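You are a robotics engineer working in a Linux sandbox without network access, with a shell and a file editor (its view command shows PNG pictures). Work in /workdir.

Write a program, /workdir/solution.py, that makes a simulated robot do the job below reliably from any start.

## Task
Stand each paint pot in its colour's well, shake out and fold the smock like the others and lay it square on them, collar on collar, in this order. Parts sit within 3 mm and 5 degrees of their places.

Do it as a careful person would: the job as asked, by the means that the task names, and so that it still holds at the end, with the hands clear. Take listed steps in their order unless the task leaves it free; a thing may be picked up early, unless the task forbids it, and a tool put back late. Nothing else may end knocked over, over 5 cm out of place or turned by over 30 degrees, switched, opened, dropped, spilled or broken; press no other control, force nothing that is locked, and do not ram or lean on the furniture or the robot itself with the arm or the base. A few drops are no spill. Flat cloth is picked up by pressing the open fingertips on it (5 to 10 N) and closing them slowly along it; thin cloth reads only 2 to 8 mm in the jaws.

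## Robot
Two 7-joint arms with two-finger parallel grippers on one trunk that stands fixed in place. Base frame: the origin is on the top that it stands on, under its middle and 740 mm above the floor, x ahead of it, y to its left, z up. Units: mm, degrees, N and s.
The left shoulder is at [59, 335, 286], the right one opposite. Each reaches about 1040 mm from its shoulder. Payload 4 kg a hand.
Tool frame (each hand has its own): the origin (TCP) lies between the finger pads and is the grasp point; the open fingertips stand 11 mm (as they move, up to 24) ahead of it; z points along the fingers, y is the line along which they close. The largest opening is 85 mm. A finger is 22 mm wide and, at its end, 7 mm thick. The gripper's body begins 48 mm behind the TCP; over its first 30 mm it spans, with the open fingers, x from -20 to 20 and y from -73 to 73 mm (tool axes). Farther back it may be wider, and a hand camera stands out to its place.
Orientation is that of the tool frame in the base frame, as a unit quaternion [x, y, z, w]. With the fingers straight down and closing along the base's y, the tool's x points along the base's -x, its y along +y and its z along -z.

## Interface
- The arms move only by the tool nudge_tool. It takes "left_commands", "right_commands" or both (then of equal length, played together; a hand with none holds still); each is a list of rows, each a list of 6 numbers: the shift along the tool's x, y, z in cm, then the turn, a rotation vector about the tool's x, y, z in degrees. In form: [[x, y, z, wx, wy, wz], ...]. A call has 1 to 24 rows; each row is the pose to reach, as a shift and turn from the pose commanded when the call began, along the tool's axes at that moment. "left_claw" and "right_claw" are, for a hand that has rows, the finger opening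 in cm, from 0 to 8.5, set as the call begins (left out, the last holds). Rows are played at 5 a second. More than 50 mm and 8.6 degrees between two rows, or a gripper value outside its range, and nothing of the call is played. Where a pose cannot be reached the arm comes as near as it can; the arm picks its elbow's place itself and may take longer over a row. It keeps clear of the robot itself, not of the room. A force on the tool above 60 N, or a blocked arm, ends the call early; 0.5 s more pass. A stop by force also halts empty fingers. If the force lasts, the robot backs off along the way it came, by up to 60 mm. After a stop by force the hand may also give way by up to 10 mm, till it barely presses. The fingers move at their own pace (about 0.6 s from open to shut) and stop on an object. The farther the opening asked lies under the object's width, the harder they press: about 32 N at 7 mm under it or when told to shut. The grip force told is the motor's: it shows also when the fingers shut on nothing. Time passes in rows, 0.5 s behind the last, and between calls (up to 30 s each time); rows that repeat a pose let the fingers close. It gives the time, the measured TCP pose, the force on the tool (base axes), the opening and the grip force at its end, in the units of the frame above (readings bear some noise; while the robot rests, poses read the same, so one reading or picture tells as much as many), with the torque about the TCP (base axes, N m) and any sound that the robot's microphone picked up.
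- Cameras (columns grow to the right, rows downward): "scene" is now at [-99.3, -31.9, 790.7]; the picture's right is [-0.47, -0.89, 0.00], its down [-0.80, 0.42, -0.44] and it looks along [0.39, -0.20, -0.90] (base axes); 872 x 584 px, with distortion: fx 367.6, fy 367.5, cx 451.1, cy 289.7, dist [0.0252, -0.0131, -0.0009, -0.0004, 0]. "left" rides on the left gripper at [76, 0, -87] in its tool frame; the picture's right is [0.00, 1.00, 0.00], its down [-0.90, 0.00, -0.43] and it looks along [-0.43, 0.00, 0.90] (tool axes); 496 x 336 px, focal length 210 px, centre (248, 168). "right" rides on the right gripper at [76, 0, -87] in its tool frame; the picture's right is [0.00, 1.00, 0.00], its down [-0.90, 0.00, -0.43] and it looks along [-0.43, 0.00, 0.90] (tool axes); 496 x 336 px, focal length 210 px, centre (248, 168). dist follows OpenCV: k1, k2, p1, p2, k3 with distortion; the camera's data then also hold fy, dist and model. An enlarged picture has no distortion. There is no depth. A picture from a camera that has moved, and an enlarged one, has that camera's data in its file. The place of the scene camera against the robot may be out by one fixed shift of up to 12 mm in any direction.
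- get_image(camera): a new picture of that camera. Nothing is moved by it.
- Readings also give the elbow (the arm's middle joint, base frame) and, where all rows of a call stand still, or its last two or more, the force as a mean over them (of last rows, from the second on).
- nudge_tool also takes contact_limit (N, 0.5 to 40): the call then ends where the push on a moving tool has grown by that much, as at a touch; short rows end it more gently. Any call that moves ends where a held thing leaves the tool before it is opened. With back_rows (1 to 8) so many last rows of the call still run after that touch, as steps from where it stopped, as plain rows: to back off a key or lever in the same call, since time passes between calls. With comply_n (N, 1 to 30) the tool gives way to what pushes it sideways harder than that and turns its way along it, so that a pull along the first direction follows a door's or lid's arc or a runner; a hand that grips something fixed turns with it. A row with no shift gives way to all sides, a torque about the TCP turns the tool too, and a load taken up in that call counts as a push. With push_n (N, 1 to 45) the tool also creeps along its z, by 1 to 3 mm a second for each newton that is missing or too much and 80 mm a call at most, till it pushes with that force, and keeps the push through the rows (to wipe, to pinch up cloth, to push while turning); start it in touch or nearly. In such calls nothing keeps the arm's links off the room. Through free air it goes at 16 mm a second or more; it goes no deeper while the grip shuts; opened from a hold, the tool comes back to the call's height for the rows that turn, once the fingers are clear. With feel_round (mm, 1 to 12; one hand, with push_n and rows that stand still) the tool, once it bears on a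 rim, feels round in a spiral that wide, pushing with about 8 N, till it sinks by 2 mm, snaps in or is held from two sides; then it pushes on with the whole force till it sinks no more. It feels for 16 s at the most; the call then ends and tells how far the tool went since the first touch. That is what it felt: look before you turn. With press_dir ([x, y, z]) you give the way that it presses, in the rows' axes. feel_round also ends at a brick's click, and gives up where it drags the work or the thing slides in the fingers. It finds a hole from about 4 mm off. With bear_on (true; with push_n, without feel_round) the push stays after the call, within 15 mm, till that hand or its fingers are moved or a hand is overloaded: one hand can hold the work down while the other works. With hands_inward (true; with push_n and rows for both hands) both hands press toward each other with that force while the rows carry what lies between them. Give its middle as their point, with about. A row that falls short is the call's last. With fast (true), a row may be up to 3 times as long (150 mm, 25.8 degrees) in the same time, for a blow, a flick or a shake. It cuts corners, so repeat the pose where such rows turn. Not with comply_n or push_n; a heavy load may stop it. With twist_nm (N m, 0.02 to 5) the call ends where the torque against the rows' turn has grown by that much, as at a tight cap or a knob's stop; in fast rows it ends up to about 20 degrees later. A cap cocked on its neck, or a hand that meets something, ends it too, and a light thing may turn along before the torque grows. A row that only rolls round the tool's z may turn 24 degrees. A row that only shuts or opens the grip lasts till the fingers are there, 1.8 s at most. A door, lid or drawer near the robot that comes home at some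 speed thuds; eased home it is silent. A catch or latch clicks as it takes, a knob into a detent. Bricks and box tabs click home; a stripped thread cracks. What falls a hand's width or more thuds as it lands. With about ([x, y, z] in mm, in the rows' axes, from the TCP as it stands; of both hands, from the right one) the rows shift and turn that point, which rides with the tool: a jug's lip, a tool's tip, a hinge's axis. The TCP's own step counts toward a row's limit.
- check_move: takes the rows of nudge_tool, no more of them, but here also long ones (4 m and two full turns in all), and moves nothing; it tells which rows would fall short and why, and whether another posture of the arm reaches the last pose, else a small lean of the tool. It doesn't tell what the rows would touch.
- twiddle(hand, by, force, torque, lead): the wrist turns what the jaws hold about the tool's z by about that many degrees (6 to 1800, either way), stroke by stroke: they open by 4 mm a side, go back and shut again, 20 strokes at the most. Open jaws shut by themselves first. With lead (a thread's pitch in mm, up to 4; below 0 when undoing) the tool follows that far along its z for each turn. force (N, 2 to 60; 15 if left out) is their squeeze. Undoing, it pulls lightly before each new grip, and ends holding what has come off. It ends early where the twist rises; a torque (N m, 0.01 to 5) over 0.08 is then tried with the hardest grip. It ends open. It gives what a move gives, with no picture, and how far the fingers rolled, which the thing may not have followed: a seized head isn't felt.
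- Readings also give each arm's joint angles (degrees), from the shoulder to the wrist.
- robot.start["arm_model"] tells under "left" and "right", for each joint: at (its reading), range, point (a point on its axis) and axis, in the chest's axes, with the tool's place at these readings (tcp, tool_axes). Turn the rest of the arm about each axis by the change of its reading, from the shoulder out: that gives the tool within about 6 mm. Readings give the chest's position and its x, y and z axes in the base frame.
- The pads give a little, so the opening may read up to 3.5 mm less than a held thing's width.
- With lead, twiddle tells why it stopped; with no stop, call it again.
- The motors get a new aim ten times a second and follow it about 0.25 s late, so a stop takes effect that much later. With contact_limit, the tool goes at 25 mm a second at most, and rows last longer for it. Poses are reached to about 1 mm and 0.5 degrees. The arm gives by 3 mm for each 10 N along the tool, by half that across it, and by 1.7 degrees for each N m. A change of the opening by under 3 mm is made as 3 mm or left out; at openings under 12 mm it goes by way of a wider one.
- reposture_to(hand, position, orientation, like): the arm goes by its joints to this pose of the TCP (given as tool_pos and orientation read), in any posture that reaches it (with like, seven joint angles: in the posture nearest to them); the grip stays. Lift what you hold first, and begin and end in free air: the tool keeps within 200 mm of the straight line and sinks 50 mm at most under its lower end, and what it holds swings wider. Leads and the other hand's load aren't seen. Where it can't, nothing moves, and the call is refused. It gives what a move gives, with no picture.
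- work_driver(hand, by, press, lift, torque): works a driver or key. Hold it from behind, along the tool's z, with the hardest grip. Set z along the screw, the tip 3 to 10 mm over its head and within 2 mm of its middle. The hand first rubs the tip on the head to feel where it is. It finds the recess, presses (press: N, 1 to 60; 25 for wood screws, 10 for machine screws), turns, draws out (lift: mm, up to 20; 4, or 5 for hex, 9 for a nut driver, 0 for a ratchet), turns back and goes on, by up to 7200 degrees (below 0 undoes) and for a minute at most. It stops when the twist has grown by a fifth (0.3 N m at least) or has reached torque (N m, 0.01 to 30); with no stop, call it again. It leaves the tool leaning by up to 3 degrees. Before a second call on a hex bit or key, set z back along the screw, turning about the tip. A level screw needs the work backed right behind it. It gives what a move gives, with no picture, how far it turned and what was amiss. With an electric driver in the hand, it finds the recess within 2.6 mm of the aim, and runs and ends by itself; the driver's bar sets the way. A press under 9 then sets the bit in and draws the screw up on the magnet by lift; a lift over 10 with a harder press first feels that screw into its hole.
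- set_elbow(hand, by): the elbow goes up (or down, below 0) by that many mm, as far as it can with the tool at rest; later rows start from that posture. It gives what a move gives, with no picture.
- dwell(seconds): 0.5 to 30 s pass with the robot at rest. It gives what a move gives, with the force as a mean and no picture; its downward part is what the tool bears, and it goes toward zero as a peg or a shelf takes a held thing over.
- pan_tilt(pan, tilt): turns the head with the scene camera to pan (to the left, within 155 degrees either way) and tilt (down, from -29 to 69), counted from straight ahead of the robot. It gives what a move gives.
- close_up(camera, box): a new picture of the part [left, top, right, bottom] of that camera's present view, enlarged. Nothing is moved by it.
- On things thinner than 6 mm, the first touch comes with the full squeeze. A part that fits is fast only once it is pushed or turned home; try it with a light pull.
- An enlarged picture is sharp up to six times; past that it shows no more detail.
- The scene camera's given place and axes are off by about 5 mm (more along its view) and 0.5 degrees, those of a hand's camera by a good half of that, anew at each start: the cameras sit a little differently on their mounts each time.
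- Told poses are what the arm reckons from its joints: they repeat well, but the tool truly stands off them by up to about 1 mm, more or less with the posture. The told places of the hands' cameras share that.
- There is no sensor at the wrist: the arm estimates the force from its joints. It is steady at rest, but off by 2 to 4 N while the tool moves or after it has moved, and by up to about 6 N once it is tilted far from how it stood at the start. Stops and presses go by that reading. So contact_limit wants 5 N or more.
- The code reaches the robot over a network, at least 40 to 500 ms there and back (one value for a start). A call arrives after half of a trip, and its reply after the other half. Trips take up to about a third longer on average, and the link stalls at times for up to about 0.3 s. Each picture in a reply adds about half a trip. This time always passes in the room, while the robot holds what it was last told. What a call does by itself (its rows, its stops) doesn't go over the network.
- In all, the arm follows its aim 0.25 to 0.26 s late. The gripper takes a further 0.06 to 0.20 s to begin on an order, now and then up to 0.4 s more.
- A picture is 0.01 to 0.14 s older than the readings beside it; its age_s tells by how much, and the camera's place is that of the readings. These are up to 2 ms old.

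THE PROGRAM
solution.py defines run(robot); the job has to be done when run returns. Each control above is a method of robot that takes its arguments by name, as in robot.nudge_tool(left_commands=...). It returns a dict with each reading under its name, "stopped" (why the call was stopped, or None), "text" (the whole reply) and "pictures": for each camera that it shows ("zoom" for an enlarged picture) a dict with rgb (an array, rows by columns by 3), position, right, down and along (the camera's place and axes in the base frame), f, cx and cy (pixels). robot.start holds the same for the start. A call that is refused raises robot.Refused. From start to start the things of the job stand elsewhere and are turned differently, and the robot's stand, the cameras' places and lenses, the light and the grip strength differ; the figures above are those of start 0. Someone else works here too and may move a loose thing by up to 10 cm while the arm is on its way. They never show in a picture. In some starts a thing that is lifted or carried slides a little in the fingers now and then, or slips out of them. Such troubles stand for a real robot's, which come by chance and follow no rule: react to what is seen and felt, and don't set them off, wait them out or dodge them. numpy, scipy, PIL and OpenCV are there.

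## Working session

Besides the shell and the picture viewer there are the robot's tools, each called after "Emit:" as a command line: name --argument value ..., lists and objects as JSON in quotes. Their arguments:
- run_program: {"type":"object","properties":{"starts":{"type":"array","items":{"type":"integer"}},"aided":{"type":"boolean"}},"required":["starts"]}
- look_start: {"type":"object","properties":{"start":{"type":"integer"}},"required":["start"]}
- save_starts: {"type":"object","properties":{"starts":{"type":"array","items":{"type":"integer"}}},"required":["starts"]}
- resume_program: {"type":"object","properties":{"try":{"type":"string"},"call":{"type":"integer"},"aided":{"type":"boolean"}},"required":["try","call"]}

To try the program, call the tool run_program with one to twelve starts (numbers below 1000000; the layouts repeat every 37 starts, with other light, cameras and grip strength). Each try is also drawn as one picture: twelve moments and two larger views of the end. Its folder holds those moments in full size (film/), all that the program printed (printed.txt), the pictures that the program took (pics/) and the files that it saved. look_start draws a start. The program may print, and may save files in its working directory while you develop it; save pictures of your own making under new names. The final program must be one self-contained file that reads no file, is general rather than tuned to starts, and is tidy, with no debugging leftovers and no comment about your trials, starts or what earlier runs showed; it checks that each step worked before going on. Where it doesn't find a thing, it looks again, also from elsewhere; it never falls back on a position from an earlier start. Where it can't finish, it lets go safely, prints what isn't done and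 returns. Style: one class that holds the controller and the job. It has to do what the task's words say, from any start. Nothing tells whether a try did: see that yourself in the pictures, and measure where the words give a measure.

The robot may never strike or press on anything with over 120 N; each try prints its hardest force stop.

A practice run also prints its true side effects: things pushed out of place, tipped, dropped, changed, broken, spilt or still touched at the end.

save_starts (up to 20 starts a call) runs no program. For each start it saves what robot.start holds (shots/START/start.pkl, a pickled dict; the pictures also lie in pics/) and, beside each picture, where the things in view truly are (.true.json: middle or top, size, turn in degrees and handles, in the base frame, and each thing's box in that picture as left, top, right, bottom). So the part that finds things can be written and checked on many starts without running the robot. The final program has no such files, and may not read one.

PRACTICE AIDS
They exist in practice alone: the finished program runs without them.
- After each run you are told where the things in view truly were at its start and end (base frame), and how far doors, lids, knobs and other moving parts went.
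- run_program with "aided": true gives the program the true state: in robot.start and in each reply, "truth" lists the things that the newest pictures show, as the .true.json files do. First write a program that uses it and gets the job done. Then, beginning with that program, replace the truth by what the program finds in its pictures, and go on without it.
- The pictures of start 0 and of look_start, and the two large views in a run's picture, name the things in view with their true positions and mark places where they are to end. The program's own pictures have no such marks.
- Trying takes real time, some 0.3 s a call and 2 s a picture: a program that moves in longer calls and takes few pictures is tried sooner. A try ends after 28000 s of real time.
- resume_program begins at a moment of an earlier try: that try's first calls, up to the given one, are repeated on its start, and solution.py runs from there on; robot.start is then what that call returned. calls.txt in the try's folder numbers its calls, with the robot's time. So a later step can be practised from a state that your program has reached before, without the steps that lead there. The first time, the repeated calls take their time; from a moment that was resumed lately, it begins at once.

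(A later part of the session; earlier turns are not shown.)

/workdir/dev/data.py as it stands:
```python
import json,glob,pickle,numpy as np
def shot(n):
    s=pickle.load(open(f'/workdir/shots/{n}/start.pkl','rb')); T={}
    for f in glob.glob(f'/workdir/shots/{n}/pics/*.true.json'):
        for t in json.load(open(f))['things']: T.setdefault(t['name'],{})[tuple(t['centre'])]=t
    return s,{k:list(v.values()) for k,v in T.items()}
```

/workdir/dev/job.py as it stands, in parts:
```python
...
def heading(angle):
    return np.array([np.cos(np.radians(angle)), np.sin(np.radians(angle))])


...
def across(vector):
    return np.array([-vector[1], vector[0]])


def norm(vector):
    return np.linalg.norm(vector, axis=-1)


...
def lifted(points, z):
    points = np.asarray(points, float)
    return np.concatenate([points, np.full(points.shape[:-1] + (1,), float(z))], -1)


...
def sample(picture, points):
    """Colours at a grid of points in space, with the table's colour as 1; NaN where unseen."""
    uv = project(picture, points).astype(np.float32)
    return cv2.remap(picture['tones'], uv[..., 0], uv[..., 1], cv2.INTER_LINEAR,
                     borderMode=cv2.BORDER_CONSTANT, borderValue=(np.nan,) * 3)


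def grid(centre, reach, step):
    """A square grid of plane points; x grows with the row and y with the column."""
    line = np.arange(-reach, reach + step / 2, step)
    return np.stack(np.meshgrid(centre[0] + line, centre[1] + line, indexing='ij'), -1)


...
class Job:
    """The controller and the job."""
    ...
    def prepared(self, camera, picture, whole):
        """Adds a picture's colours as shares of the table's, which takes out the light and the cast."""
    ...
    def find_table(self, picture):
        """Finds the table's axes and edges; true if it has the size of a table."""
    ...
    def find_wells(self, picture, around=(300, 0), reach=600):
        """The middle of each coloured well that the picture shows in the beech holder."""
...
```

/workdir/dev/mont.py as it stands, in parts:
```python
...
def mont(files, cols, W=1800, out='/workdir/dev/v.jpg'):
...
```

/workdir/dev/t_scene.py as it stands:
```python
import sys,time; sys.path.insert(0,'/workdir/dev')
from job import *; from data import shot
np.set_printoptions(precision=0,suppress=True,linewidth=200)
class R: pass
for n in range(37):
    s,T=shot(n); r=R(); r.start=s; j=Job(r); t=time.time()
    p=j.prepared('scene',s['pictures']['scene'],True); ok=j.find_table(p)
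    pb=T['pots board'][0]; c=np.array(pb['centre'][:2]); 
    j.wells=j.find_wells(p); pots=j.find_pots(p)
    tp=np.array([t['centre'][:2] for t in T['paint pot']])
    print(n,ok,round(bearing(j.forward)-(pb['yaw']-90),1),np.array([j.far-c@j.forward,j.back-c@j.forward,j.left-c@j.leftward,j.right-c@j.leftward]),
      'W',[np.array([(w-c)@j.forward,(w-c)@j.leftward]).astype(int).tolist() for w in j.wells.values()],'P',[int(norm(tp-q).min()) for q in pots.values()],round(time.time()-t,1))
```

View /workdir/dev/sheet0.jpg

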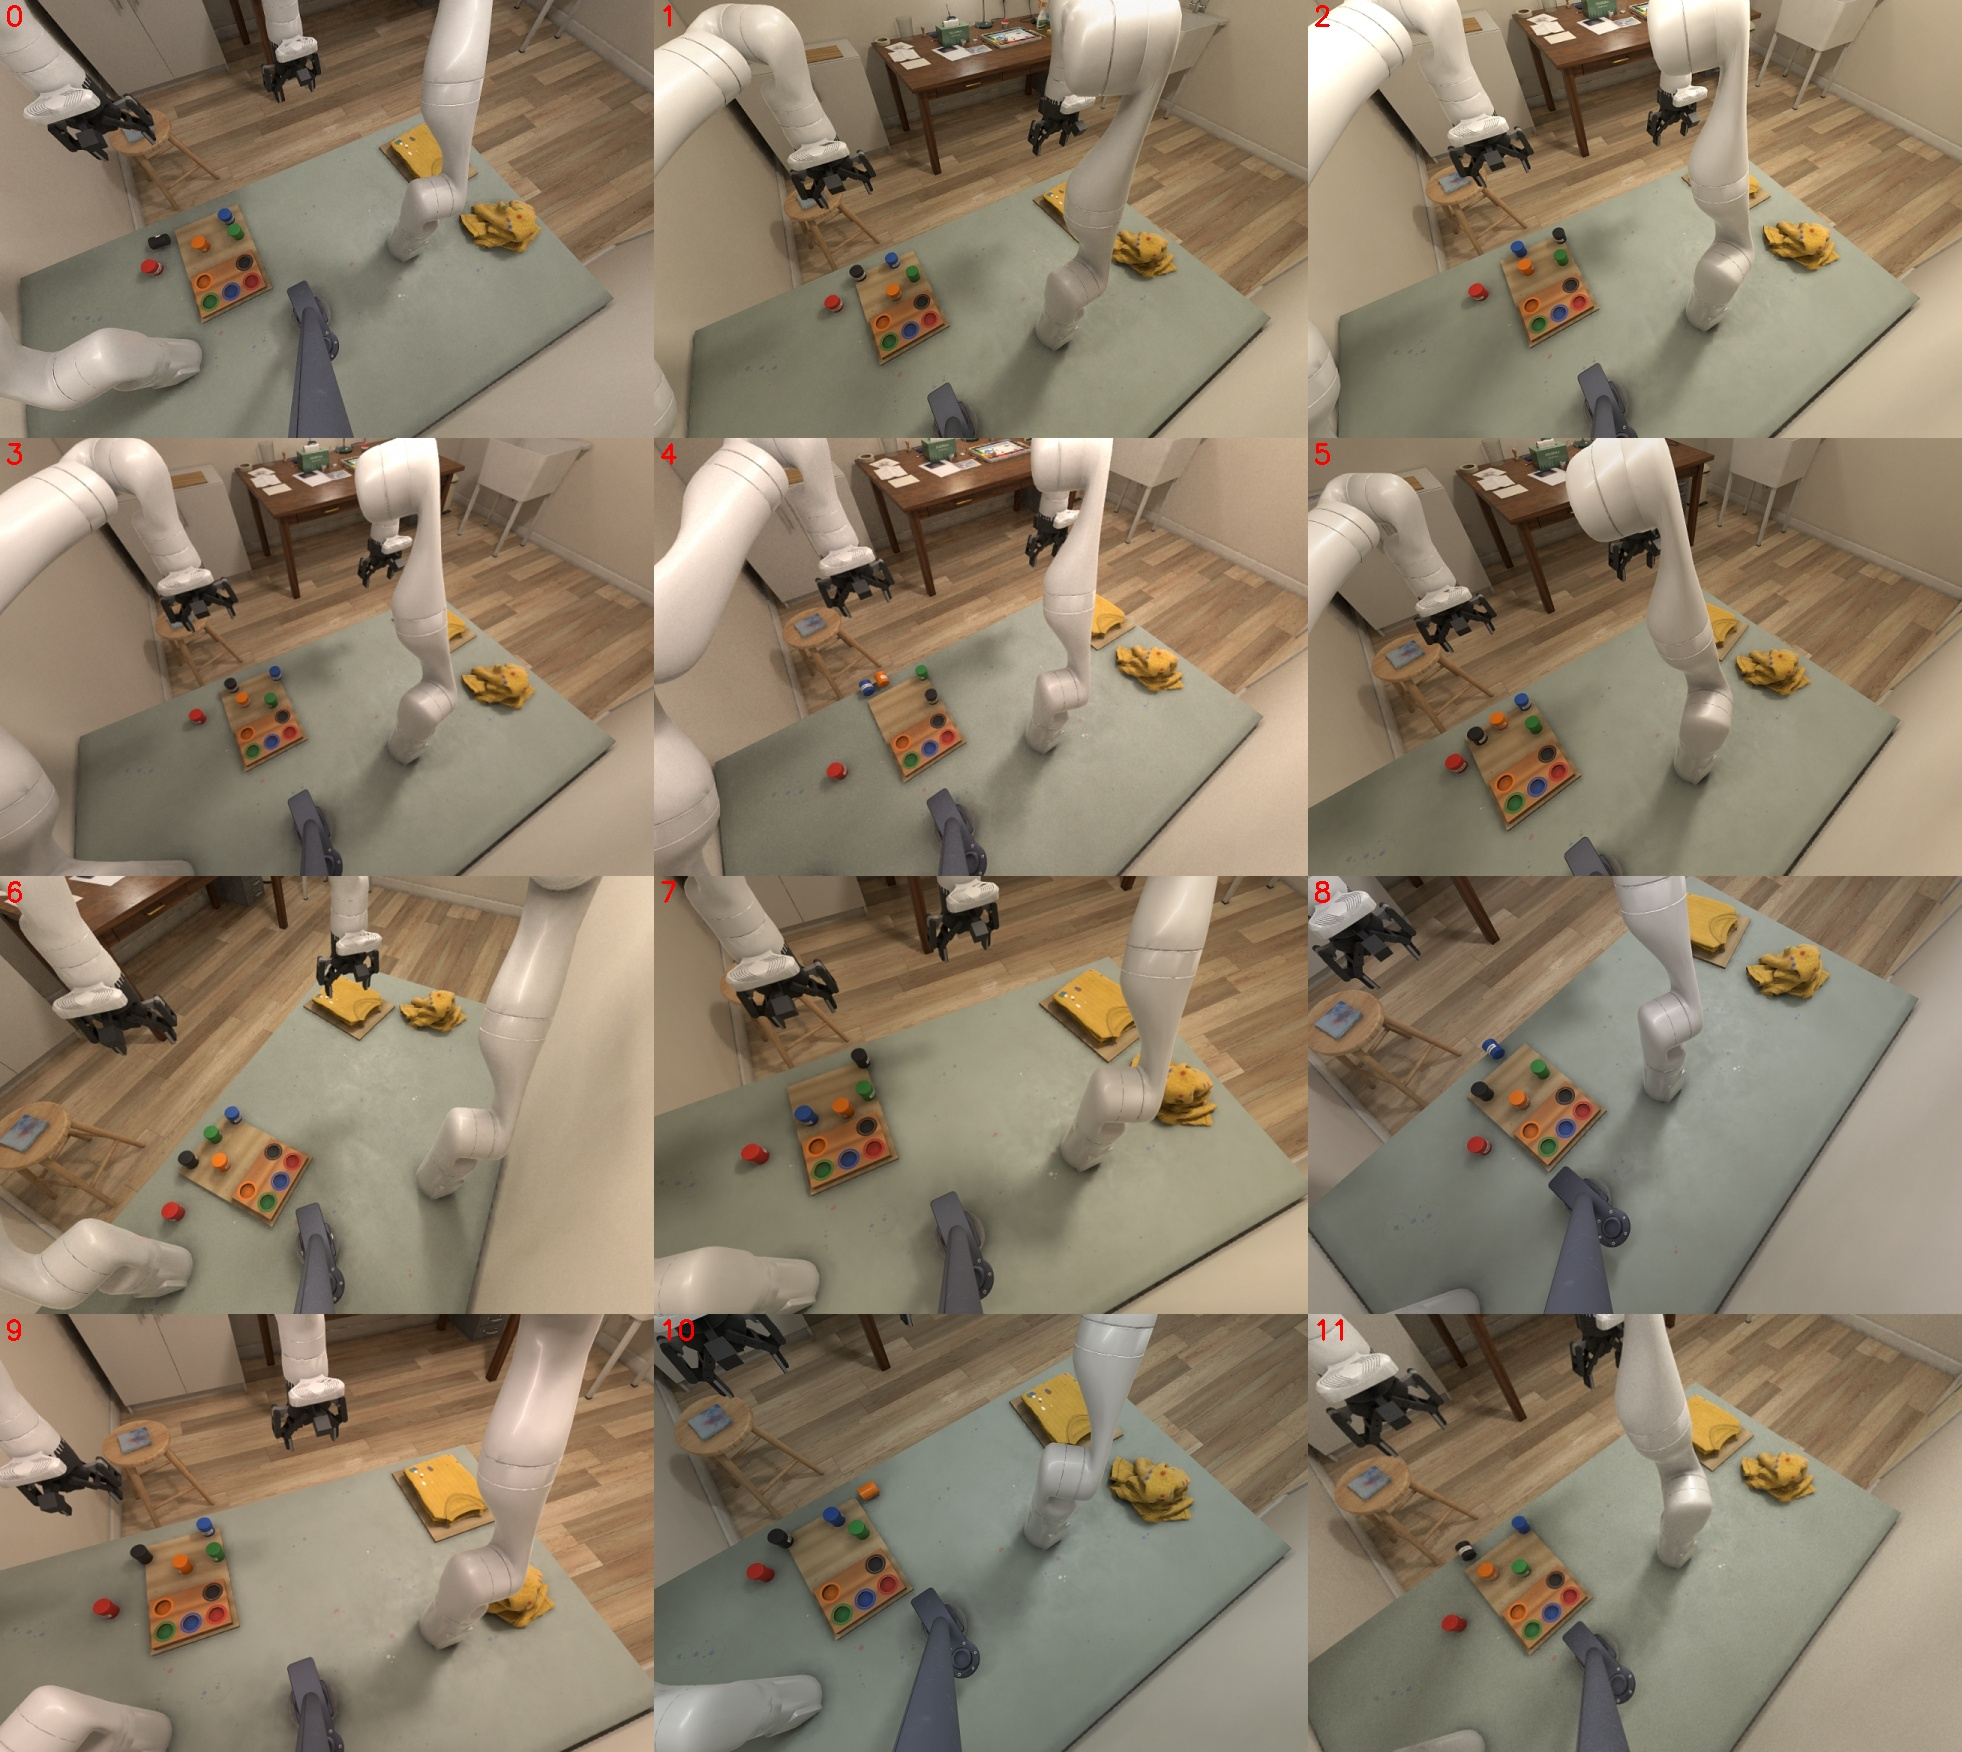

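```bash
cd /workdir; python dev/t_scene.py; cat dev/base.py dev/lib.py; cat dev/mont.py dev/o.py; ls shots/1 shots/1/pics; python -c "
import sys; sys.path.insert(0,'dev')
from data import *
s,T=shot(1)
for k,v in T.items():
  for t in v: print(t)
"
```

```text
0 True 0.0 [ 220. -602.  521. -927.] W [[-104, -65], [-44, 51], [-104, 51], [-102, -7], [-44, -65]] P [14, 17, 18, 23, 10] 0.5
1 True -0.2 [  199.  -607.   523. -1152.] W [[-117, -53], [-60, 60], [-118, 60], [-118, 2], [-59, -53]] P [6, 6, 3, 7, 8] 0.5
2 True -0.8 [ 223. -589.  588. -915.] W [[-101, -56], [-40, 58], [-100, 57], [-100, 0], [-43, -55]] P [16, 18, 18, 21, 18] 0.4
3 True 0.2 [ 192. -665.  698. -931.] W [[-124, -68], [-63, 45], [-63, 45], [-122, -12], [-66, -64]] P [16, 10, 11, 12, 10] 0.4
4 True 0.0 [ 218. -600.  657. -923.] W [[-102, -65], [-42, 49], [-42, -9], [-102, -9], [-44, -63]] P [15, 10, 25, 11, 22] 0.5
5 True 0.0 [ 214. -606.  455. -929.] W [[-108, -65], [-48, 51], [-110, 51], [-108, -7], [-50, -65]] P [11, 13, 13, 21, 12] 0.5
6 True -0.2 [ 206. -602.  422. -933.] W [[-110, -73], [-53, 38], [-52, -15], [-109, -18], [-54, -73]] P [21, 21, 22, 27, 20] 0.4
7 True -0.2 [ 199. -612.  416. -917.] W [[-119, -55], [-60, 60], [-120, 60], [-120, 2], [-61, -55]] P [8, 4, 6, 7, 5] 0.4
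8 True 0.0 [ 220. -602.  179. -937.] W [[-104, -59], [-44, 57], [-104, 57], [-102, -1], [-44, -59]] P [13, 19, 17, 3, 14] 0.4
9 True 0.2 [ 210. -594.  426. -919.] W [[-108, -62], [-47, 53], [-107, 51], [-108, -4], [-50, -60]] P [7, 8, 13, 17, 7] 0.5
10 False -0.2 [ 218. -603.  -27. -914.] W [[-105, -45], [-45, -45]] P [13, 21, 171] 0.4
11 True 0.2 [  211.  -651.    37. -1111.] W [[-110, -52], [-49, 63], [-51, 1], [-109, 5], [-52, -52]] P [18, 165, 12, 5] 0.8
12 True 0.0 [ 208. -602.  419. -913.] W [[-108, -59], [-48, 55], [-106, 55], [-108, -1], [-50, -59]] P [3, 9, 10, 17, 7] 0.8
13 True 0.5 [  199.  -880.   -35. -1408.] W [[-122, -57], [-61, 55], [-64, -60]] P [5, 12, 169] 0.6
14 True -0.8 [  211.  -605.   537. -1294.] W [[-109, -60], [-50, 54], [-108, 53], [-109, -4], [-51, -59]] P [3, 13, 5, 17, 14] 0.5
15 True 0.0 [  210.  -720.   685. -1111.] W [[-110, -57], [-52, 59], [-52, -1], [-110, -1], [-52, -55]] P [3, 8, 169, 15, 7] 0.4
16 True -1.0 [ 213. -586.  498. -901.] W [[-105, -52], [-47, 62], [-107, 61], [-106, 5], [-47, -51]] P [14, 13, 14, 18, 14] 0.5
17 True -0.8 [  211.  -602.   504. -1342.] W [[-107, -66], [-48, 48], [-106, 47], [-107, -10], [-49, -65]] P [12, 13, 14, 15, 14] 0.5
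18 True 0.0 [ 220. -598.  527. -921.] W [[-100, -53], [-42, 63], [-42, 3], [-100, 5], [-42, -53]] P [9, 20, 136, 21, 24] 0.5
19 True -0.2 [ 196. -599.  479. -899.] W [[-113, -55], [-56, 56], [-114, 58], [-114, 0], [-57, -53]] P [6, 2, 19, 4, 3] 0.5
20 True 0.0 [ 196. -614.  357. -923.] W [[-118, -61], [-60, 53], [-118, 55], [-118, -3], [-62, -61]] P [0, 4, 2, 16, 4] 0.4
21 True 0.5 [  222.  -650.   530. -1350.] W [[-100, -68], [-39, 45], [-99, 45], [-98, -12], [-42, -68]] P [20, 29, 28, 31, 24] 0.5
22 True 0.0 [ 208. -694.  155. -957.] W [[-110, -55], [-50, 59], [-50, 1], [-108, 1], [-52, -55]] P [4, 12, 142, 4, 5] 0.5
23 True 0.0 [ 196. -610.  561. -907.] W [[-118, -51], [-58, 65], [-118, 65], [-118, 7], [-60, -49]] P [10, 9, 9, 9, 11] 0.4
24 True 0.0 [  203.  -624.   508. -1511.] W [[-118, -57], [-57, 57], [-58, 55], [-115, 0], [-60, -55]] P [3, 3, 6, 9, 1] 0.4
25 True 0.0 [ 202. -602.  559. -897.] W [[-112, -53], [-54, 61], [-112, 61], [-112, 3], [-56, -53]] P [8, 6, 5, 10, 16] 0.4
26 True 0.5 [ 225. -601.  410. -916.] W [[-100, -48], [-39, 69], [-101, 67], [-99, 9], [-40, -48]] P [26, 24, 28, 32, 25] 0.5
27 True 0.0 [  204.  -614.   575. -1165.] W [[-118, -63], [-58, 53], [-116, 53], [-116, -5], [-58, -61]] P [4, 5, 6, 9, 16] 0.4
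28 True 0.0 [  199.  -710.   485. -1492.] W [[-115, -63], [-57, 50], [-115, 49], [-115, -7], [-57, -65]] P [12, 9, 12, 10, 7] 0.5
29 True -0.5 [ 233. -587.  545. -918.] W [[-93, -57], [-32, 60], [-92, 60], [-92, 0], [-31, -57]] P [27, 29, 31, 16, 25] 0.4
30 False 0.0 [ 220. -598.  -45. -917.] W [[-100, -53], [-42, -55]] P [24, 23] 0.5
31 True 0.8 [ 206. -620.  582. -940.] W [[-116, -65], [-55, 49], [-115, 50], [-116, -9], [-56, -64]] P [8, 9, 10, 17, 8] 0.5
32 True -0.8 [ 218. -588.  400. -917.] W [[-103, -62], [-42, 54], [-102, 53], [-103, -4], [-43, -61]] P [11, 4, 16, 23, 15] 0.5
33 True 0.0 [ 196. -606.  103. -905.] W [[-118, -53], [-60, 61], [-120, 61], [-118, 3], [-62, -51]] P [4, 5, 4, 21] 0.7
34 True 0.5 [ 214. -606.  495. -953.] W [[-104, -72], [-45, 41], [-105, 41], [-104, -16], [-46, -72]] P [19, 21, 24, 25, 25] 0.7
35 True 0.0 [  208.  -614.    13. -1155.] W [[-112, -47], [-112, -47], [-112, -47], [-112, -47], [-54, -47]] P [139, 14] 0.4
36 True 0.5 [ 195. -622.  521. -925.] W [[-122, -55], [-63, 59], [-64, 0], [-122, 0], [-64, -54]] P [9, 3, 5, 16, 6] 0.5
import time, pickle
import numpy as np, cv2
from scipy.spatial.transform import Rotation as Rot

DOWN = np.diag([1., -1, -1])
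def rz(a): return Rot.from_euler('z', a, degrees=True).as_matrix()
def ry(a): return Rot.from_euler('y', a, degrees=True).as_matrix()
def rx(a): return Rot.from_euler('x', a, degrees=True).as_matrix()
def hand_frame(yaw=0, pitch=0, spin=0):
    """yaw: heading of the camera side; pitch>0: fingers swing toward that heading; spin: about the fingers (ccw from above)."""
    return rz(yaw) @ ry(-pitch) @ rz(spin) @ DOWN

class Arm:
    def __init__(s, m, chest):
        s.q0 = np.radians(m['at']); s.lim = np.radians(m['range'])
        s.pt = np.array(m['point'])+chest; s.ax = np.array(m['axis']); s.ax /= np.linalg.norm(s.ax, axis=1)[:, None]
        s.tcp = np.array(m['tcp'])+chest; s.R = Rot.from_matrix(np.array(m['tool_axes']).T).as_matrix()
    def fk(s, q):
        R = np.eye(3); t = np.zeros(3); P = []; A = []
        for p, a, d in zip(s.pt, s.ax, q-s.q0):
            P.append(R@p+t); A.append(R@a)
            r = cv2.Rodrigues(a*d)[0]; t = t+R@(p-r@p); R = R@r
        return R@s.tcp+t, R@s.R, np.array(P), np.array(A)
    def ik(s, p, R, q, it=30, pull=0.):
        q = q.copy()
        for i in range(it):
            pc, Rc, P, A = s.fk(q)
            e = np.r_[(p-pc)/300, cv2.Rodrigues(R@Rc.T)[0].ravel()]
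            J = np.vstack([np.cross(A, pc-P).T/300, A.T])
            Ji = J.T@np.linalg.inv(J@J.T+1e-4*np.eye(6))
            d = Ji@e
            if pull: d += (np.eye(7)-Ji@J)@(np.array([0, 0, -q[2], 0, 0, 0, 0])*pull)
            d *= min(1, .3/max(1e-9, abs(d).max()))
            q = np.clip(q+d, s.lim[:, 0], s.lim[:, 1])
            if abs(d).max() < 1e-4: break
        pc, Rc, P, A = s.fk(q)
        return q, np.linalg.norm(p-pc)+300*np.linalg.norm(cv2.Rodrigues(R@Rc.T)[0])
    def natural(s, p, R):
        """Elbow-up posture with the least wrist turn."""
        best = None
        for j7 in (0, 1.5, -1.5):
            w = p-R[:, 2]*310-s.pt[0]
            q = np.array([np.arctan2(w[1], w[0])*s.ax[0][2], .5, 0, 1.4, 0, 1.0, j7])
            q, e = s.ik(p, R, q, 60, 1.)
            if best is None or e < best[1]-1: best = (q, e)
            if e < 1: break
        return best

class Base:
    def __init__(s, robot):
        s.r = robot; s.last = robot.start; s.n = 0; s.t0 = time.time(); s.tr = None
        am = robot.start.get('arm_model') or pickle.load(open('/workdir/shots/1/start.pkl', 'rb'))['arm_model']
        s.arm = {h: Arm(am[h], np.array([0, 0, 285.7])) for h in ('left', 'right')}
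    def pose(s, h):
        return np.array(s.last[h+'_tool_pos'], float), Rot.from_quat(s.last[h+'_orientation']).as_matrix()
    def call(s, name, **k):
        t = time.time()
        o = getattr(s.r, name)(**k)
        if o.get('truth'): s.tr = o['truth']
        s.n += 1
        msg = f'[{s.n}] {name} real={time.time()-t:.1f}'
        if 'left_tool_pos' in o:
            s.last = o
            msg += f' t={o["t"]} {o["stopped"] or ""}'
            for h in ('left', 'right'):
                if h+'_commands' in k or k.get('hand') == h:
                    msg += f'\n      {h[0].upper()} {o[h+"_tool_pos"]} w={o[h+"_grip_width"]} F={o[h+"_wrist_force"]} q={[round(x) for x in o[h+"_joint angles"]]} el={[round(x) for x in o[h+"_elbow"]]}'
            extra = [l for l in o['text'].split('\n') if l.split(':')[0] not in o and l != o['stopped']]
            if extra: msg += '\n      ' + ' | '.join(extra)
        print(msg, flush=True)
        return o
    def play(s, paths, claws=None, **k):
        n = len(next(iter(paths.values())))
        for i in range(0, n, 24):
            a = dict(k)
            for h, path in paths.items():
                p0, R0 = s.pose(h)
                a[h+'_commands'] = [list(map(float, np.r_[R0.T@(p-p0)/10, Rot.from_matrix(R0.T@R).as_rotvec(degrees=True)])) for p, R in path[i:i+24]]
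                if claws and h in claws and i == 0: a[h+'_claw'] = claws[h]/10
            o = s.call('nudge_tool', **a)
            if o['stopped']: break
        return o
    def go(s, left=None, right=None, step=40, turn=7, claws=None, hold=0, **k):
        ways = {h: (w if isinstance(w, list) else [w]) for h, w in (('left', left), ('right', right)) if w is not None}
        cur = {h: s.pose(h) for h in ways}
        paths = {h: [] for h in ways}
        for j in range(len(next(iter(ways.values())))):
            tg = {h: (np.array(w[j][0], float) if w[j][0] is not None else cur[h][0], w[j][1] if w[j][1] is not None else cur[h][1]) for h, w in ways.items()}
            rv = {h: Rot.from_matrix(cur[h][1].T@tg[h][1]).as_rotvec() for h in ways}
            n = max(1, *[int(np.ceil(max(np.linalg.norm(tg[h][0]-cur[h][0])/step, np.degrees(np.linalg.norm(rv[h]))/turn))) for h in ways])
            for h in ways:
                paths[h] += [(cur[h][0]+(tg[h][0]-cur[h][0])*i/n, cur[h][1]@Rot.from_rotvec(rv[h]*i/n).as_matrix()) for i in range(1, n+1)]
            cur = tg
        for h in ways: paths[h] += [paths[h][-1]]*hold
        return s.play(paths, claws, **k)
    def posture(s, h, p, R):
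        q, e = s.arm[h].natural(np.array(p, float), R)
        print('   natural', np.degrees(q).round(), round(e, 1))
        return s.call('reposture_to', hand=h, position=list(map(float, p)), orientation=Rot.from_matrix(R).as_quat().tolist(), like=np.degrees(q).tolist())
    def pinch(s, h, force=7, rows=3):
        s.call('nudge_tool', **{h+'_commands': [[0]*6]*rows, 'push_n': force})
        return s.call('nudge_tool', **{h+'_commands': [[0]*6]*rows, 'push_n': force, h+'_claw': 0})
    def pic(s, cam, name=None, box=None):
        o = s.call('get_image', camera=cam) if box is None else s.call('close_up', camera=cam, box=box)
        p = o['pictures']['zoom' if box else cam]
        if name:
            pickle.dump(dict(p, truth=o.get('truth'), state={k: v for k, v in s.last.items() if k != 'pictures'}), open(name+'.pkl', 'wb'))
            cv2.imwrite(name+'.png', p['rgb'][..., ::-1])
        return p
    def truth(s, show=True):
        for t in (s.tr or []):
            if 'painting' in t['name']:
                if show: print('   TRUTH', {k: (np.array(v).astype(int).tolist() if k != 'lies_open' else v) for k, v in t.items() if k not in ('name', 'corners')})
                return t
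    def frame(s, h, p, yaw, lo=300, hi=690):
        """Closing axis level; least pitch about it that keeps the wrist in reach."""
        sh = np.array([60, 335 if h == 'left' else -335, 286.])
        for t in sorted(range(-80, 81, 2), key=abs):
            R = hand_frame(yaw, t)
            if lo < np.linalg.norm(np.array(p)-R[:, 2]*310-sh) < hi: return R
        return hand_frame(yaw, 0)
    def at(s, h, p, yaw): return (np.array(p, float), s.frame(h, p, yaw))
    def two(s, ways, **k):
        return s.go(left=[s.at('left', w[0], w[1]) for w in ways], right=[s.at('right', w[2], w[3]) for w in ways], **k)
    def pinch2(s, hands, force=7, rows=2):
        a = {h+'_commands': [[0]*6]*rows for h in hands}
        s.call('nudge_tool', push_n=force, **a)
        return s.call('nudge_tool', push_n=force, **a, **{h+'_claw': 0 for h in hands})
def tip(p, R): return (np.array(p, float)-24*R[:, 2], R)
def lean(R, d, a):
    "fingers swing toward horizontal direction d by a"
    d = np.r_[d, 0]/np.linalg.norm(d)
    return Rot.from_rotvec(np.cross([0, 0, -1], d)*np.radians(a)).as_matrix()@R
def fold(b, a, c, yaw, height, end=35, op=25, zend=14, name=None):
    a, c = np.array(a, float), np.array(c, float); R = hand_frame(yaw)
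    b.go(right=[tip([*a, 70], R), tip([*a, 8], R)], claws={'right': op})
    b.pinch2(['right'])
    way = []
    for t in np.linspace(0, 1, 9)[1:]:
        s = (1-np.cos(np.pi*t))/2
        way.append(tip([*(a+(c-a)*s), 3+height*np.sin(np.pi*t)+(zend-3)*t], lean(R, a-c, end*t)))
    b.go(right=way, step=25)
    if name: b.pic('scene', name, [300, 150, 600, 350])
    p, Rr = way[-1]; d = np.r_[(c-a)/np.linalg.norm(c-a), 0]
    b.go(right=(None, None), claws={'right': 22})
    b.go(right=[(p+d*20+[0, 0, 20], Rr), tip([*c, 110], R)])
def look(b, name):
    b.go(right=([330, -345, 330], hand_frame(0, 15)), claws={'right': 85})
    b.pic('right', name); b.truth()
SH = {'left': np.array([60, 335, 286.]), 'right': np.array([60, -335, 286.])}
def reach(h, p, R, lo=262, hi=700):
    p = np.array(p, float); d = (p-SH[h])[:2]
    for a in sorted(np.arange(-70, 71, 1.), key=abs):
        Q = lean(R, d, a)
        if lo < np.linalg.norm(p-Q[:, 2]*334-SH[h]) < hi: return tip(p, Q)
    return tip(p, R)
RS = hand_frame(-90)
def both(b, pts, R=(RS, RS), **k):
    "pts: list of (left tip, right tip[, lean toward +x])"
    def f(h, p, Q, a): return reach(h, p, lean(Q, [1, 0], a))
    return b.go(left=[f('left', w[0], R[0], w[2] if len(w) > 2 else 0) for w in pts], right=[f('right', w[1], R[1], w[2] if len(w) > 2 else 0) for w in pts], **k)
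def pinch_both(b, l, r, R=(RS, RS)):
    both(b, [([*l, 110], [*r, 110]), ([*l, 8], [*r, 8])], R, claws={'left': 25, 'right': 25}, step=48)
    b.pinch2(['left', 'right'])
def away(b, name):
    pl, pr = b.pose('left'), b.pose('right')
    b.go(left=[(pl[0]+[0, 0, 90], None), reach('left', [380, 120, 280], RS)], right=[(pr[0]+[0, 0, 90], None), ([345, -345, 330], hand_frame(0, 15))], step=48, turn=8.4)
    b.go(right=(None, None), claws={'right': 85})
    b.pic('right', name); return b.truth()
def arc(b, l0, l1, r0, r1, hl, hr, end, zend=14):
    l0, l1, r0, r1 = map(np.array, (l0, l1, r0, r1)); pts = []
    for t in np.linspace(0, 1, 9)[1:]:
        s = (1-np.cos(np.pi*t))/2; z = 3+(zend-3)*t
        pts.append(([*(l0+(l1-l0)*s), z+hl*np.sin(np.pi*t)], [*(r0+(r1-r0)*s), z+hr*np.sin(np.pi*t)], end*t))
    both(b, pts, step=25)
    b.go(left=(None, None), right=(None, None), claws={'left': 22, 'right': 22})
import sys, cv2, numpy as np
def mont(files, cols, W=1800, out='/workdir/dev/v.jpg'):
    w = W//cols; ims = []
    for f in files:
        im = cv2.imread(f) if isinstance(f, str) else f
        if im is None: continue
        im = cv2.resize(im, (w, int(im.shape[0]*w/im.shape[1])), interpolation=cv2.INTER_AREA if im.shape[1] > w else cv2.INTER_CUBIC)
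        if isinstance(f, str): cv2.putText(im, f.split('/')[-1][:-4], (4, 16), 0, .55, (255, 0, 255), 2)
        ims.append(im)
    rows = []
    for i in range(0, len(ims), cols):
        r = ims[i:i+cols]; h = max(x.shape[0] for x in r)
        r = [np.pad(x, ((0, h-x.shape[0]), (0, 0), (0, 0))) for x in r]+[np.zeros((h, w, 3), np.uint8)]*(cols-len(r))
        rows.append(np.hstack(r))
    cv2.imwrite(out, np.vstack(rows), [cv2.IMWRITE_JPEG_QUALITY, 88])
if __name__ == '__main__':
    mont(sys.argv[3:], int(sys.argv[1]), int(sys.argv[2]))
import sys; sys.path.insert(0,'/workdir/dev')
from geo import *
from mont import mont
x0,x1,y0,y1,z=map(float,sys.argv[1:6])
ims=[]
for f in sys.argv[6:]:
    p=pickle.load(open(f,'rb'))
    ims.append(np.ascontiguousarray(grid(ortho(p,x0,x1,y0,y1,0.7,z),x1,y1,0.7,50)[...,::-1]))
n=min(len(ims),3)
mont(ims,n,min(1800,ims[0].shape[1]*n))
shots/1:
pics
start.pkl

shots/1/pics:
000_left.json
000_left.png
000_left.true.json
000_right.json
000_right.png
000_right.true.json
000_scene.json
000_scene.png
000_scene.true.json
{'name': 'paint pot', 'centre': [446.0, 179.0, 23.0], 'size': [38.0, 38.0, 45.0], 'yaw': -34.0, 'tilt': 0, 'foot_top_z': [0.0, 45.0], 'box': [320, 91, 347, 114]}
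{'name': 'paint pot', 'centre': [496.0, -13.0, 32.0], 'size': [38.0, 38.0, 45.0], 'yaw': -17.0, 'tilt': 0, 'foot_top_z': [9.0, 54.0], 'box': [228, 117, 247, 139]}
{'name': 'paint pot', 'centre': [415.0, -53.0, 32.0], 'size': [38.0, 38.0, 45.0], 'yaw': 100.0, 'tilt': 0, 'foot_top_z': [9.0, 54.0], 'box': [204, 75, 227, 98]}
{'name': 'paint pot', 'centre': [506.0, 94.0, 32.0], 'size': [38.0, 38.0, 45.0], 'yaw': -109.0, 'tilt': 0, 'foot_top_z': [9.0, 54.0], 'box': [279, 121, 300, 144]}
{'name': 'paint pot', 'centre': [385.0, 17.0, 32.0], 'size': [38.0, 38.0, 45.0], 'yaw': -74.0, 'tilt': 0, 'foot_top_z': [9.0, 54.0], 'box': [242, 57, 264, 80]}
{'name': 'yellow painting smock', 'centre': [110.0, -748.0, 32.0], 'corners': [[233.0, -715.0, 9.0], [165.0, -655.0, 2.0], [3.0, -806.0, 4.0], [47.0, -842.0, 4.0]], 'top_z': 111.0, 'own_corners': [[105.0, -827.0, 1.0], [105.0, -754.0, 1.0], [214.0, -711.0, 1.0], [27.0, -793.0, 1.0]], 'lies_open': 0.21, 'neck': [142.0, -668.0, 5.0]}
{'name': 'folded smock', 'centre': [384.0, -702.0, 40.0], 'size': [189.0, 229.0, 21.0], 'yaw': 95.0, 'tilt': 0, 'foot_top_z': [30.0, 51.0]}
{'name': 'folded smock', 'centre': [371.0, -709.0, 19.0], 'size': [189.0, 229.0, 21.0], 'yaw': 92.0, 'tilt': 0, 'foot_top_z': [7.0, 31.0]}
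{'name': 'pots board', 'centre': [370.0, 15.0, 5.0], 'size': [200.0, 300.0, 9.0], 'yaw': 90.0, 'tilt': 0, 'foot_top_z': [0.0, 9.0], 'box': [195, 0, 310, 135]}
{'name': 'beech pot holder', 'centre': [288.0, 15.0, 18.0], 'size': [176.0, 120.0, 18.0], 'yaw': 90.0, 'tilt': 0, 'foot_top_z': [9.0, 27.0], 'box': [200, 0, 305, 47]}
{'name': 'smock board', 'centre': [379.0, -707.0, 5.0], 'size': [220.0, 270.0, 9.0], 'yaw': 93.0, 'tilt': 0, 'foot_top_z': [0.0, 9.0]}
```

```bash
cd /workdir; cat > dev/t.py <<'E'
import sys,time; sys.path.insert(0,'/workdir/dev')
from job import *; from data import shot
np.set_printoptions(precision=2,suppress=True,linewidth=220)
class R: pass
W={'red':(-111,-57),'blue':(-111,0),'green':(-111,57),'black':(-53,-57),'orange':(-53,57)}
ims=[]
for n in range(37):
    s,T=shot(n); r=R(); r.start=s; j=Job(r)
    p=j.prepared('scene',s['pictures']['scene'],True); ok=j.find_table(p)
    pb=T['pots board'][0]; c=np.array(pb['centre'][:2]); f=heading(pb['yaw']-90); l=across(f)
    w=j.find_wells(p); off=w['red']-(c+f*-111+l*-57)
    out=[]
    for k in ('green','orange','black'):
        q=c+f*W[k][0]+l*W[k][1]+off
        g=grid(q,22,2); t=sample(p,lifted(g,27))[norm(g-q)<22]
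        out.append(np.median(t,0))
    q=c-53*f+off; g=grid(q,15,2); out.append(np.median(sample(p,lifted(g,27)).reshape(-1,3),0))
    tt=[np.nanmedian(sample(p,lifted(grid(c+f*u+l*v,20,5),0)).reshape(-1,3),0) for u,v in ((100,-450),(-100,400),(150,350))]
    print(n,*out,'|',*[x/x[1] for x in tt], j.table_colour['scene'])
    g=grid((0,0),130,1); g=c-82*f+g[...,:1]*-f+g[...,1:]*-l
    ims.append(np.clip(np.nan_to_num(sample(p,lifted(g,27)))*150,0,255).astype(np.uint8)[...,::-1].copy())
from mont import mont
mont(ims,8,1800)
E
python dev/t.py
```

```text
0 [0.37 0.6  0.36] [1.08 0.53 0.22] [0.32 0.27 0.28] [1.06 0.67 0.45] | [1.   1.   1.01] [1.06 1.   1.07] [1.   1.   0.98] [136.11 134.69 119.27]
1 [0.36 0.58 0.35] [1.11 0.55 0.21] [0.33 0.28 0.28] [1.04 0.66 0.43] | [0.99 1.   1.03] [1.   1.   0.99] [1.   1.   0.99] [125.73 122.68 101.71]
2 [0.38 0.61 0.38] [1.04 0.52 0.21] [0.39 0.34 0.35] [1.12 0.73 0.49] | [0.99 1.   1.03] [1.   1.   0.98] [1.   1.   0.99] [142.14 139.25 116.6 ]
3 [0.46 0.68 0.42] [1.08 0.55 0.23] [0.46 0.37 0.38] [1.2  0.78 0.52] | [0.98 1.   1.01] [0.99 1.   0.99] [0.99 1.   0.99] [121.34 114.85  98.81]
4 [0.47 0.71 0.45] [1.19 0.6  0.27] [0.44 0.38 0.39] [1.21 0.79 0.54] | [1.   1.   1.01] [1.   1.   0.99] [1.   1.   0.98] [131.71 125.29 107.24]
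5 [0.4  0.64 0.39] [1.07 0.53 0.24] [0.34 0.3  0.3 ] [1.1  0.71 0.48] | [0.99 1.   1.03] [nan nan nan] [1.01 1.   0.97] [133.68 129.63 108.07]
6 [0.42 0.66 0.42] [1.23 0.65 0.31] [0.43 0.38 0.4 ] [1.21 0.82 0.59] | [0.99 1.   1.02] [nan nan nan] [1.07 1.   1.01] [152.8  146.96 124.44]
7 [0.34 0.54 0.32] [0.96 0.48 0.18] [0.29 0.25 0.25] [0.92 0.59 0.38] | [0.99 1.   1.02] [1.   1.   0.98] [1.   1.   0.98] [143.   137.7  114.14]
8 [0.46 0.77 0.49] [1.3  0.67 0.32] [0.42 0.39 0.41] [1.32 0.88 0.61] | [0.99 1.   1.02] [0.99 1.   0.99] [0.99 1.   0.99] [120.53 121.84 111.58]
9 [0.33 0.55 0.32] [0.94 0.47 0.18] [0.32 0.27 0.27] [0.96 0.62 0.41] | [1. 1. 1.] [1.01 1.   0.97] [1.01 1.   0.96] [161.35 151.77 132.09]
10 [0.35 0.59 0.36] [1.06 0.52 0.22] [0.33 0.3  0.32] [1.08 0.7  0.47] | [0.99 1.   1.02] [1.05 1.   1.07] [0.99 1.   0.98] [121.32 127.37 116.18]
11 [0.44 0.7  0.44] [1.24 0.64 0.28] [0.39 0.35 0.36] [1.21 0.8  0.55] | [0.99 1.   1.03] [1.   1.   0.98] [0.99 1.   0.99] [131.08 130.39 113.26]
12 [0.35 0.56 0.34] [1.   0.5  0.18] [0.35 0.3  0.31] [1.07 0.69 0.46] | [0.99 1.   1.01] [1.   1.   0.98] [1.   1.   0.98] [132.44 130.79 114.26]
13 [0.44 0.72 0.44] [1.17 0.61 0.27] [0.42 0.37 0.38] [1.2  0.8  0.55] | [0.97 1.   1.02] [1.01 1.   1.02] [0.98 1.   0.99] [139.23 131.65 112.53]
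14 [0.37 0.6  0.36] [1.15 0.58 0.25] [0.33 0.27 0.28] [1.09 0.71 0.48] | [0.99 1.   1.02] [1.   1.   0.99] [1.   1.   0.99] [134.61 132.1  115.97]
15 [0.43 0.72 0.46] [1.17 0.59 0.26] [0.39 0.35 0.37] [1.18 0.77 0.54] | [0.98 1.   1.03] [0.98 1.   0.99] [0.98 1.   1.  ] [ 96.35 105.21  94.37]
16 [0.4  0.64 0.39] [1.06 0.54 0.24] [0.3  0.26 0.27] [1.03 0.67 0.45] | [1.   1.   1.01] [1.   1.   0.98] [1.   1.   0.97] [159.12 161.6  150.79]
17 [0.35 0.57 0.34] [1.07 0.53 0.2 ] [0.35 0.3  0.31] [1.08 0.7  0.47] | [0.99 1.   1.03] [1.   1.   0.99] [1.   1.   0.98] [136.36 130.33 108.08]
18 [0.44 0.71 0.45] [1.17 0.59 0.27] [0.41 0.37 0.38] [1.25 0.81 0.56] | [0.99 1.   1.03] [1.   1.   0.99] [1.   1.   0.99] [118.86 117.74 105.68]
19 [0.38 0.61 0.37] [1.04 0.52 0.2 ] [0.37 0.31 0.3 ] [1.06 0.68 0.45] | [0.99 1.   1.03] [1.   1.   0.98] [1.   1.   0.97] [125.32 119.18  94.27]
20 [0.35 0.59 0.34] [1.07 0.52 0.18] [0.3  0.26 0.26] [1.02 0.65 0.42] | [0.99 1.   1.01] [nan nan nan] [1.01 1.   0.96] [115.09 110.09  93.19]
21 [0.39 0.6  0.36] [1.14 0.57 0.22] [0.39 0.32 0.33] [1.12 0.73 0.48] | [0.98 1.   1.02] [1.   1.   0.98] [0.99 1.   0.98] [135.56 125.52 106.39]
22 [0.45 0.74 0.46] [1.36 0.7  0.3 ] [0.42 0.38 0.4 ] [1.31 0.86 0.59] | [0.98 1.   1.03] [0.99 1.   0.98] [0.99 1.   0.99] [115.02 109.94  91.6 ]
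23 [0.34 0.55 0.33] [0.91 0.46 0.18] [0.33 0.27 0.27] [0.96 0.61 0.4 ] | [0.99 1.   1.01] [1.   1.   0.98] [1.   1.   0.97] [148.23 139.87 125.32]
24 [0.39 0.63 0.41] [1.22 0.64 0.33] [0.42 0.38 0.41] [1.22 0.83 0.6 ] | [0.99 1.   1.01] [0.99 1.   0.99] [1.05 1.   1.05] [141.41 141.41 137.75]
25 [0.33 0.53 0.31] [1.02 0.5  0.19] [0.3  0.24 0.25] [0.97 0.62 0.41] | [0.99 1.   1.02] [1.   1.   0.99] [1.   1.   0.99] [114.56 116.25 102.61]
26 [0.39 0.64 0.39] [1.09 0.55 0.23] [0.36 0.32 0.34] [1.14 0.74 0.49] | [0.99 1.   1.02] [nan nan nan] [1.   1.   0.97] [136.48 133.24 118.51]
27 [0.38 0.58 0.35] [1.13 0.56 0.22] [0.36 0.28 0.28] [1.1  0.7  0.46] | [0.99 1.   1.02] [1.   1.   0.99] [1.   1.   0.99] [121.22 116.19  93.4 ]
28 [0.37 0.6  0.38] [1.16 0.61 0.3 ] [0.4  0.36 0.37] [1.14 0.77 0.55] | [0.99 1.   1.01] [nan nan nan] [1.05 1.   1.04] [141.62 142.81 126.94]
29 [0.37 0.61 0.36] [1.03 0.5  0.19] [0.28 0.24 0.24] [1.02 0.65 0.41] | [1.   1.   1.02] [1.01 1.   0.98] [1.   1.   0.98] [128.   120.61  98.73]
30 [0.41 0.68 0.41] [1.26 0.63 0.25] [0.37 0.33 0.34] [1.2  0.78 0.52] | [0.99 1.   1.02] [1.05 1.   1.07] [1.   1.   0.98] [128.17 128.24 109.7 ]
31 [0.39 0.62 0.38] [1.12 0.55 0.21] [0.39 0.33 0.34] [1.17 0.75 0.5 ] | [0.99 1.   1.03] [0.99 1.   0.99] [1.   1.   0.97] [113.32 111.21  93.15]
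32 [0.38 0.63 0.38] [1.11 0.55 0.22] [0.3  0.26 0.27] [1.04 0.67 0.44] | [1.   1.   1.02] [1.05 1.   1.07] [1.01 1.   0.97] [132.49 129.28 111.37]
33 [0.44 0.71 0.45] [1.25 0.65 0.28] [0.4  0.35 0.36] [1.2  0.79 0.54] | [0.99 1.   1.02] [1.   1.   0.99] [1.   1.   0.98] [124.18 116.76 100.21]
34 [0.44 0.71 0.44] [1.17 0.59 0.25] [0.42 0.37 0.38] [1.26 0.81 0.55] | [0.99 1.   1.03] [1.   1.   0.99] [1.   1.   0.99] [108.3  106.63  91.75]
35 [0.44 0.71 0.44] [1.25 0.63 0.28] [0.4  0.36 0.37] [1.24 0.82 0.55] | [0.99 1.   1.01] [1.05 1.   1.05] [0.99 1.   0.99] [131.36 130.32 116.04]
36 [0.42 0.66 0.42] [1.12 0.56 0.23] [0.4  0.34 0.35] [1.13 0.73 0.5 ] | [0.99 1.   1.01] [1.   1.   0.99] [1.   1.   0.99] [115.26 113.54  98.09]/workdir/dev/t.py:18: RuntimeWarning: All-NaN slice encountered
  tt=[np.nanmedian(sample(p,lifted(grid(c+f*u+l*v,20,5),0)).reshape(-1,3),0) for u,v in ((100,-450),(-100,400),(150,350))]
```

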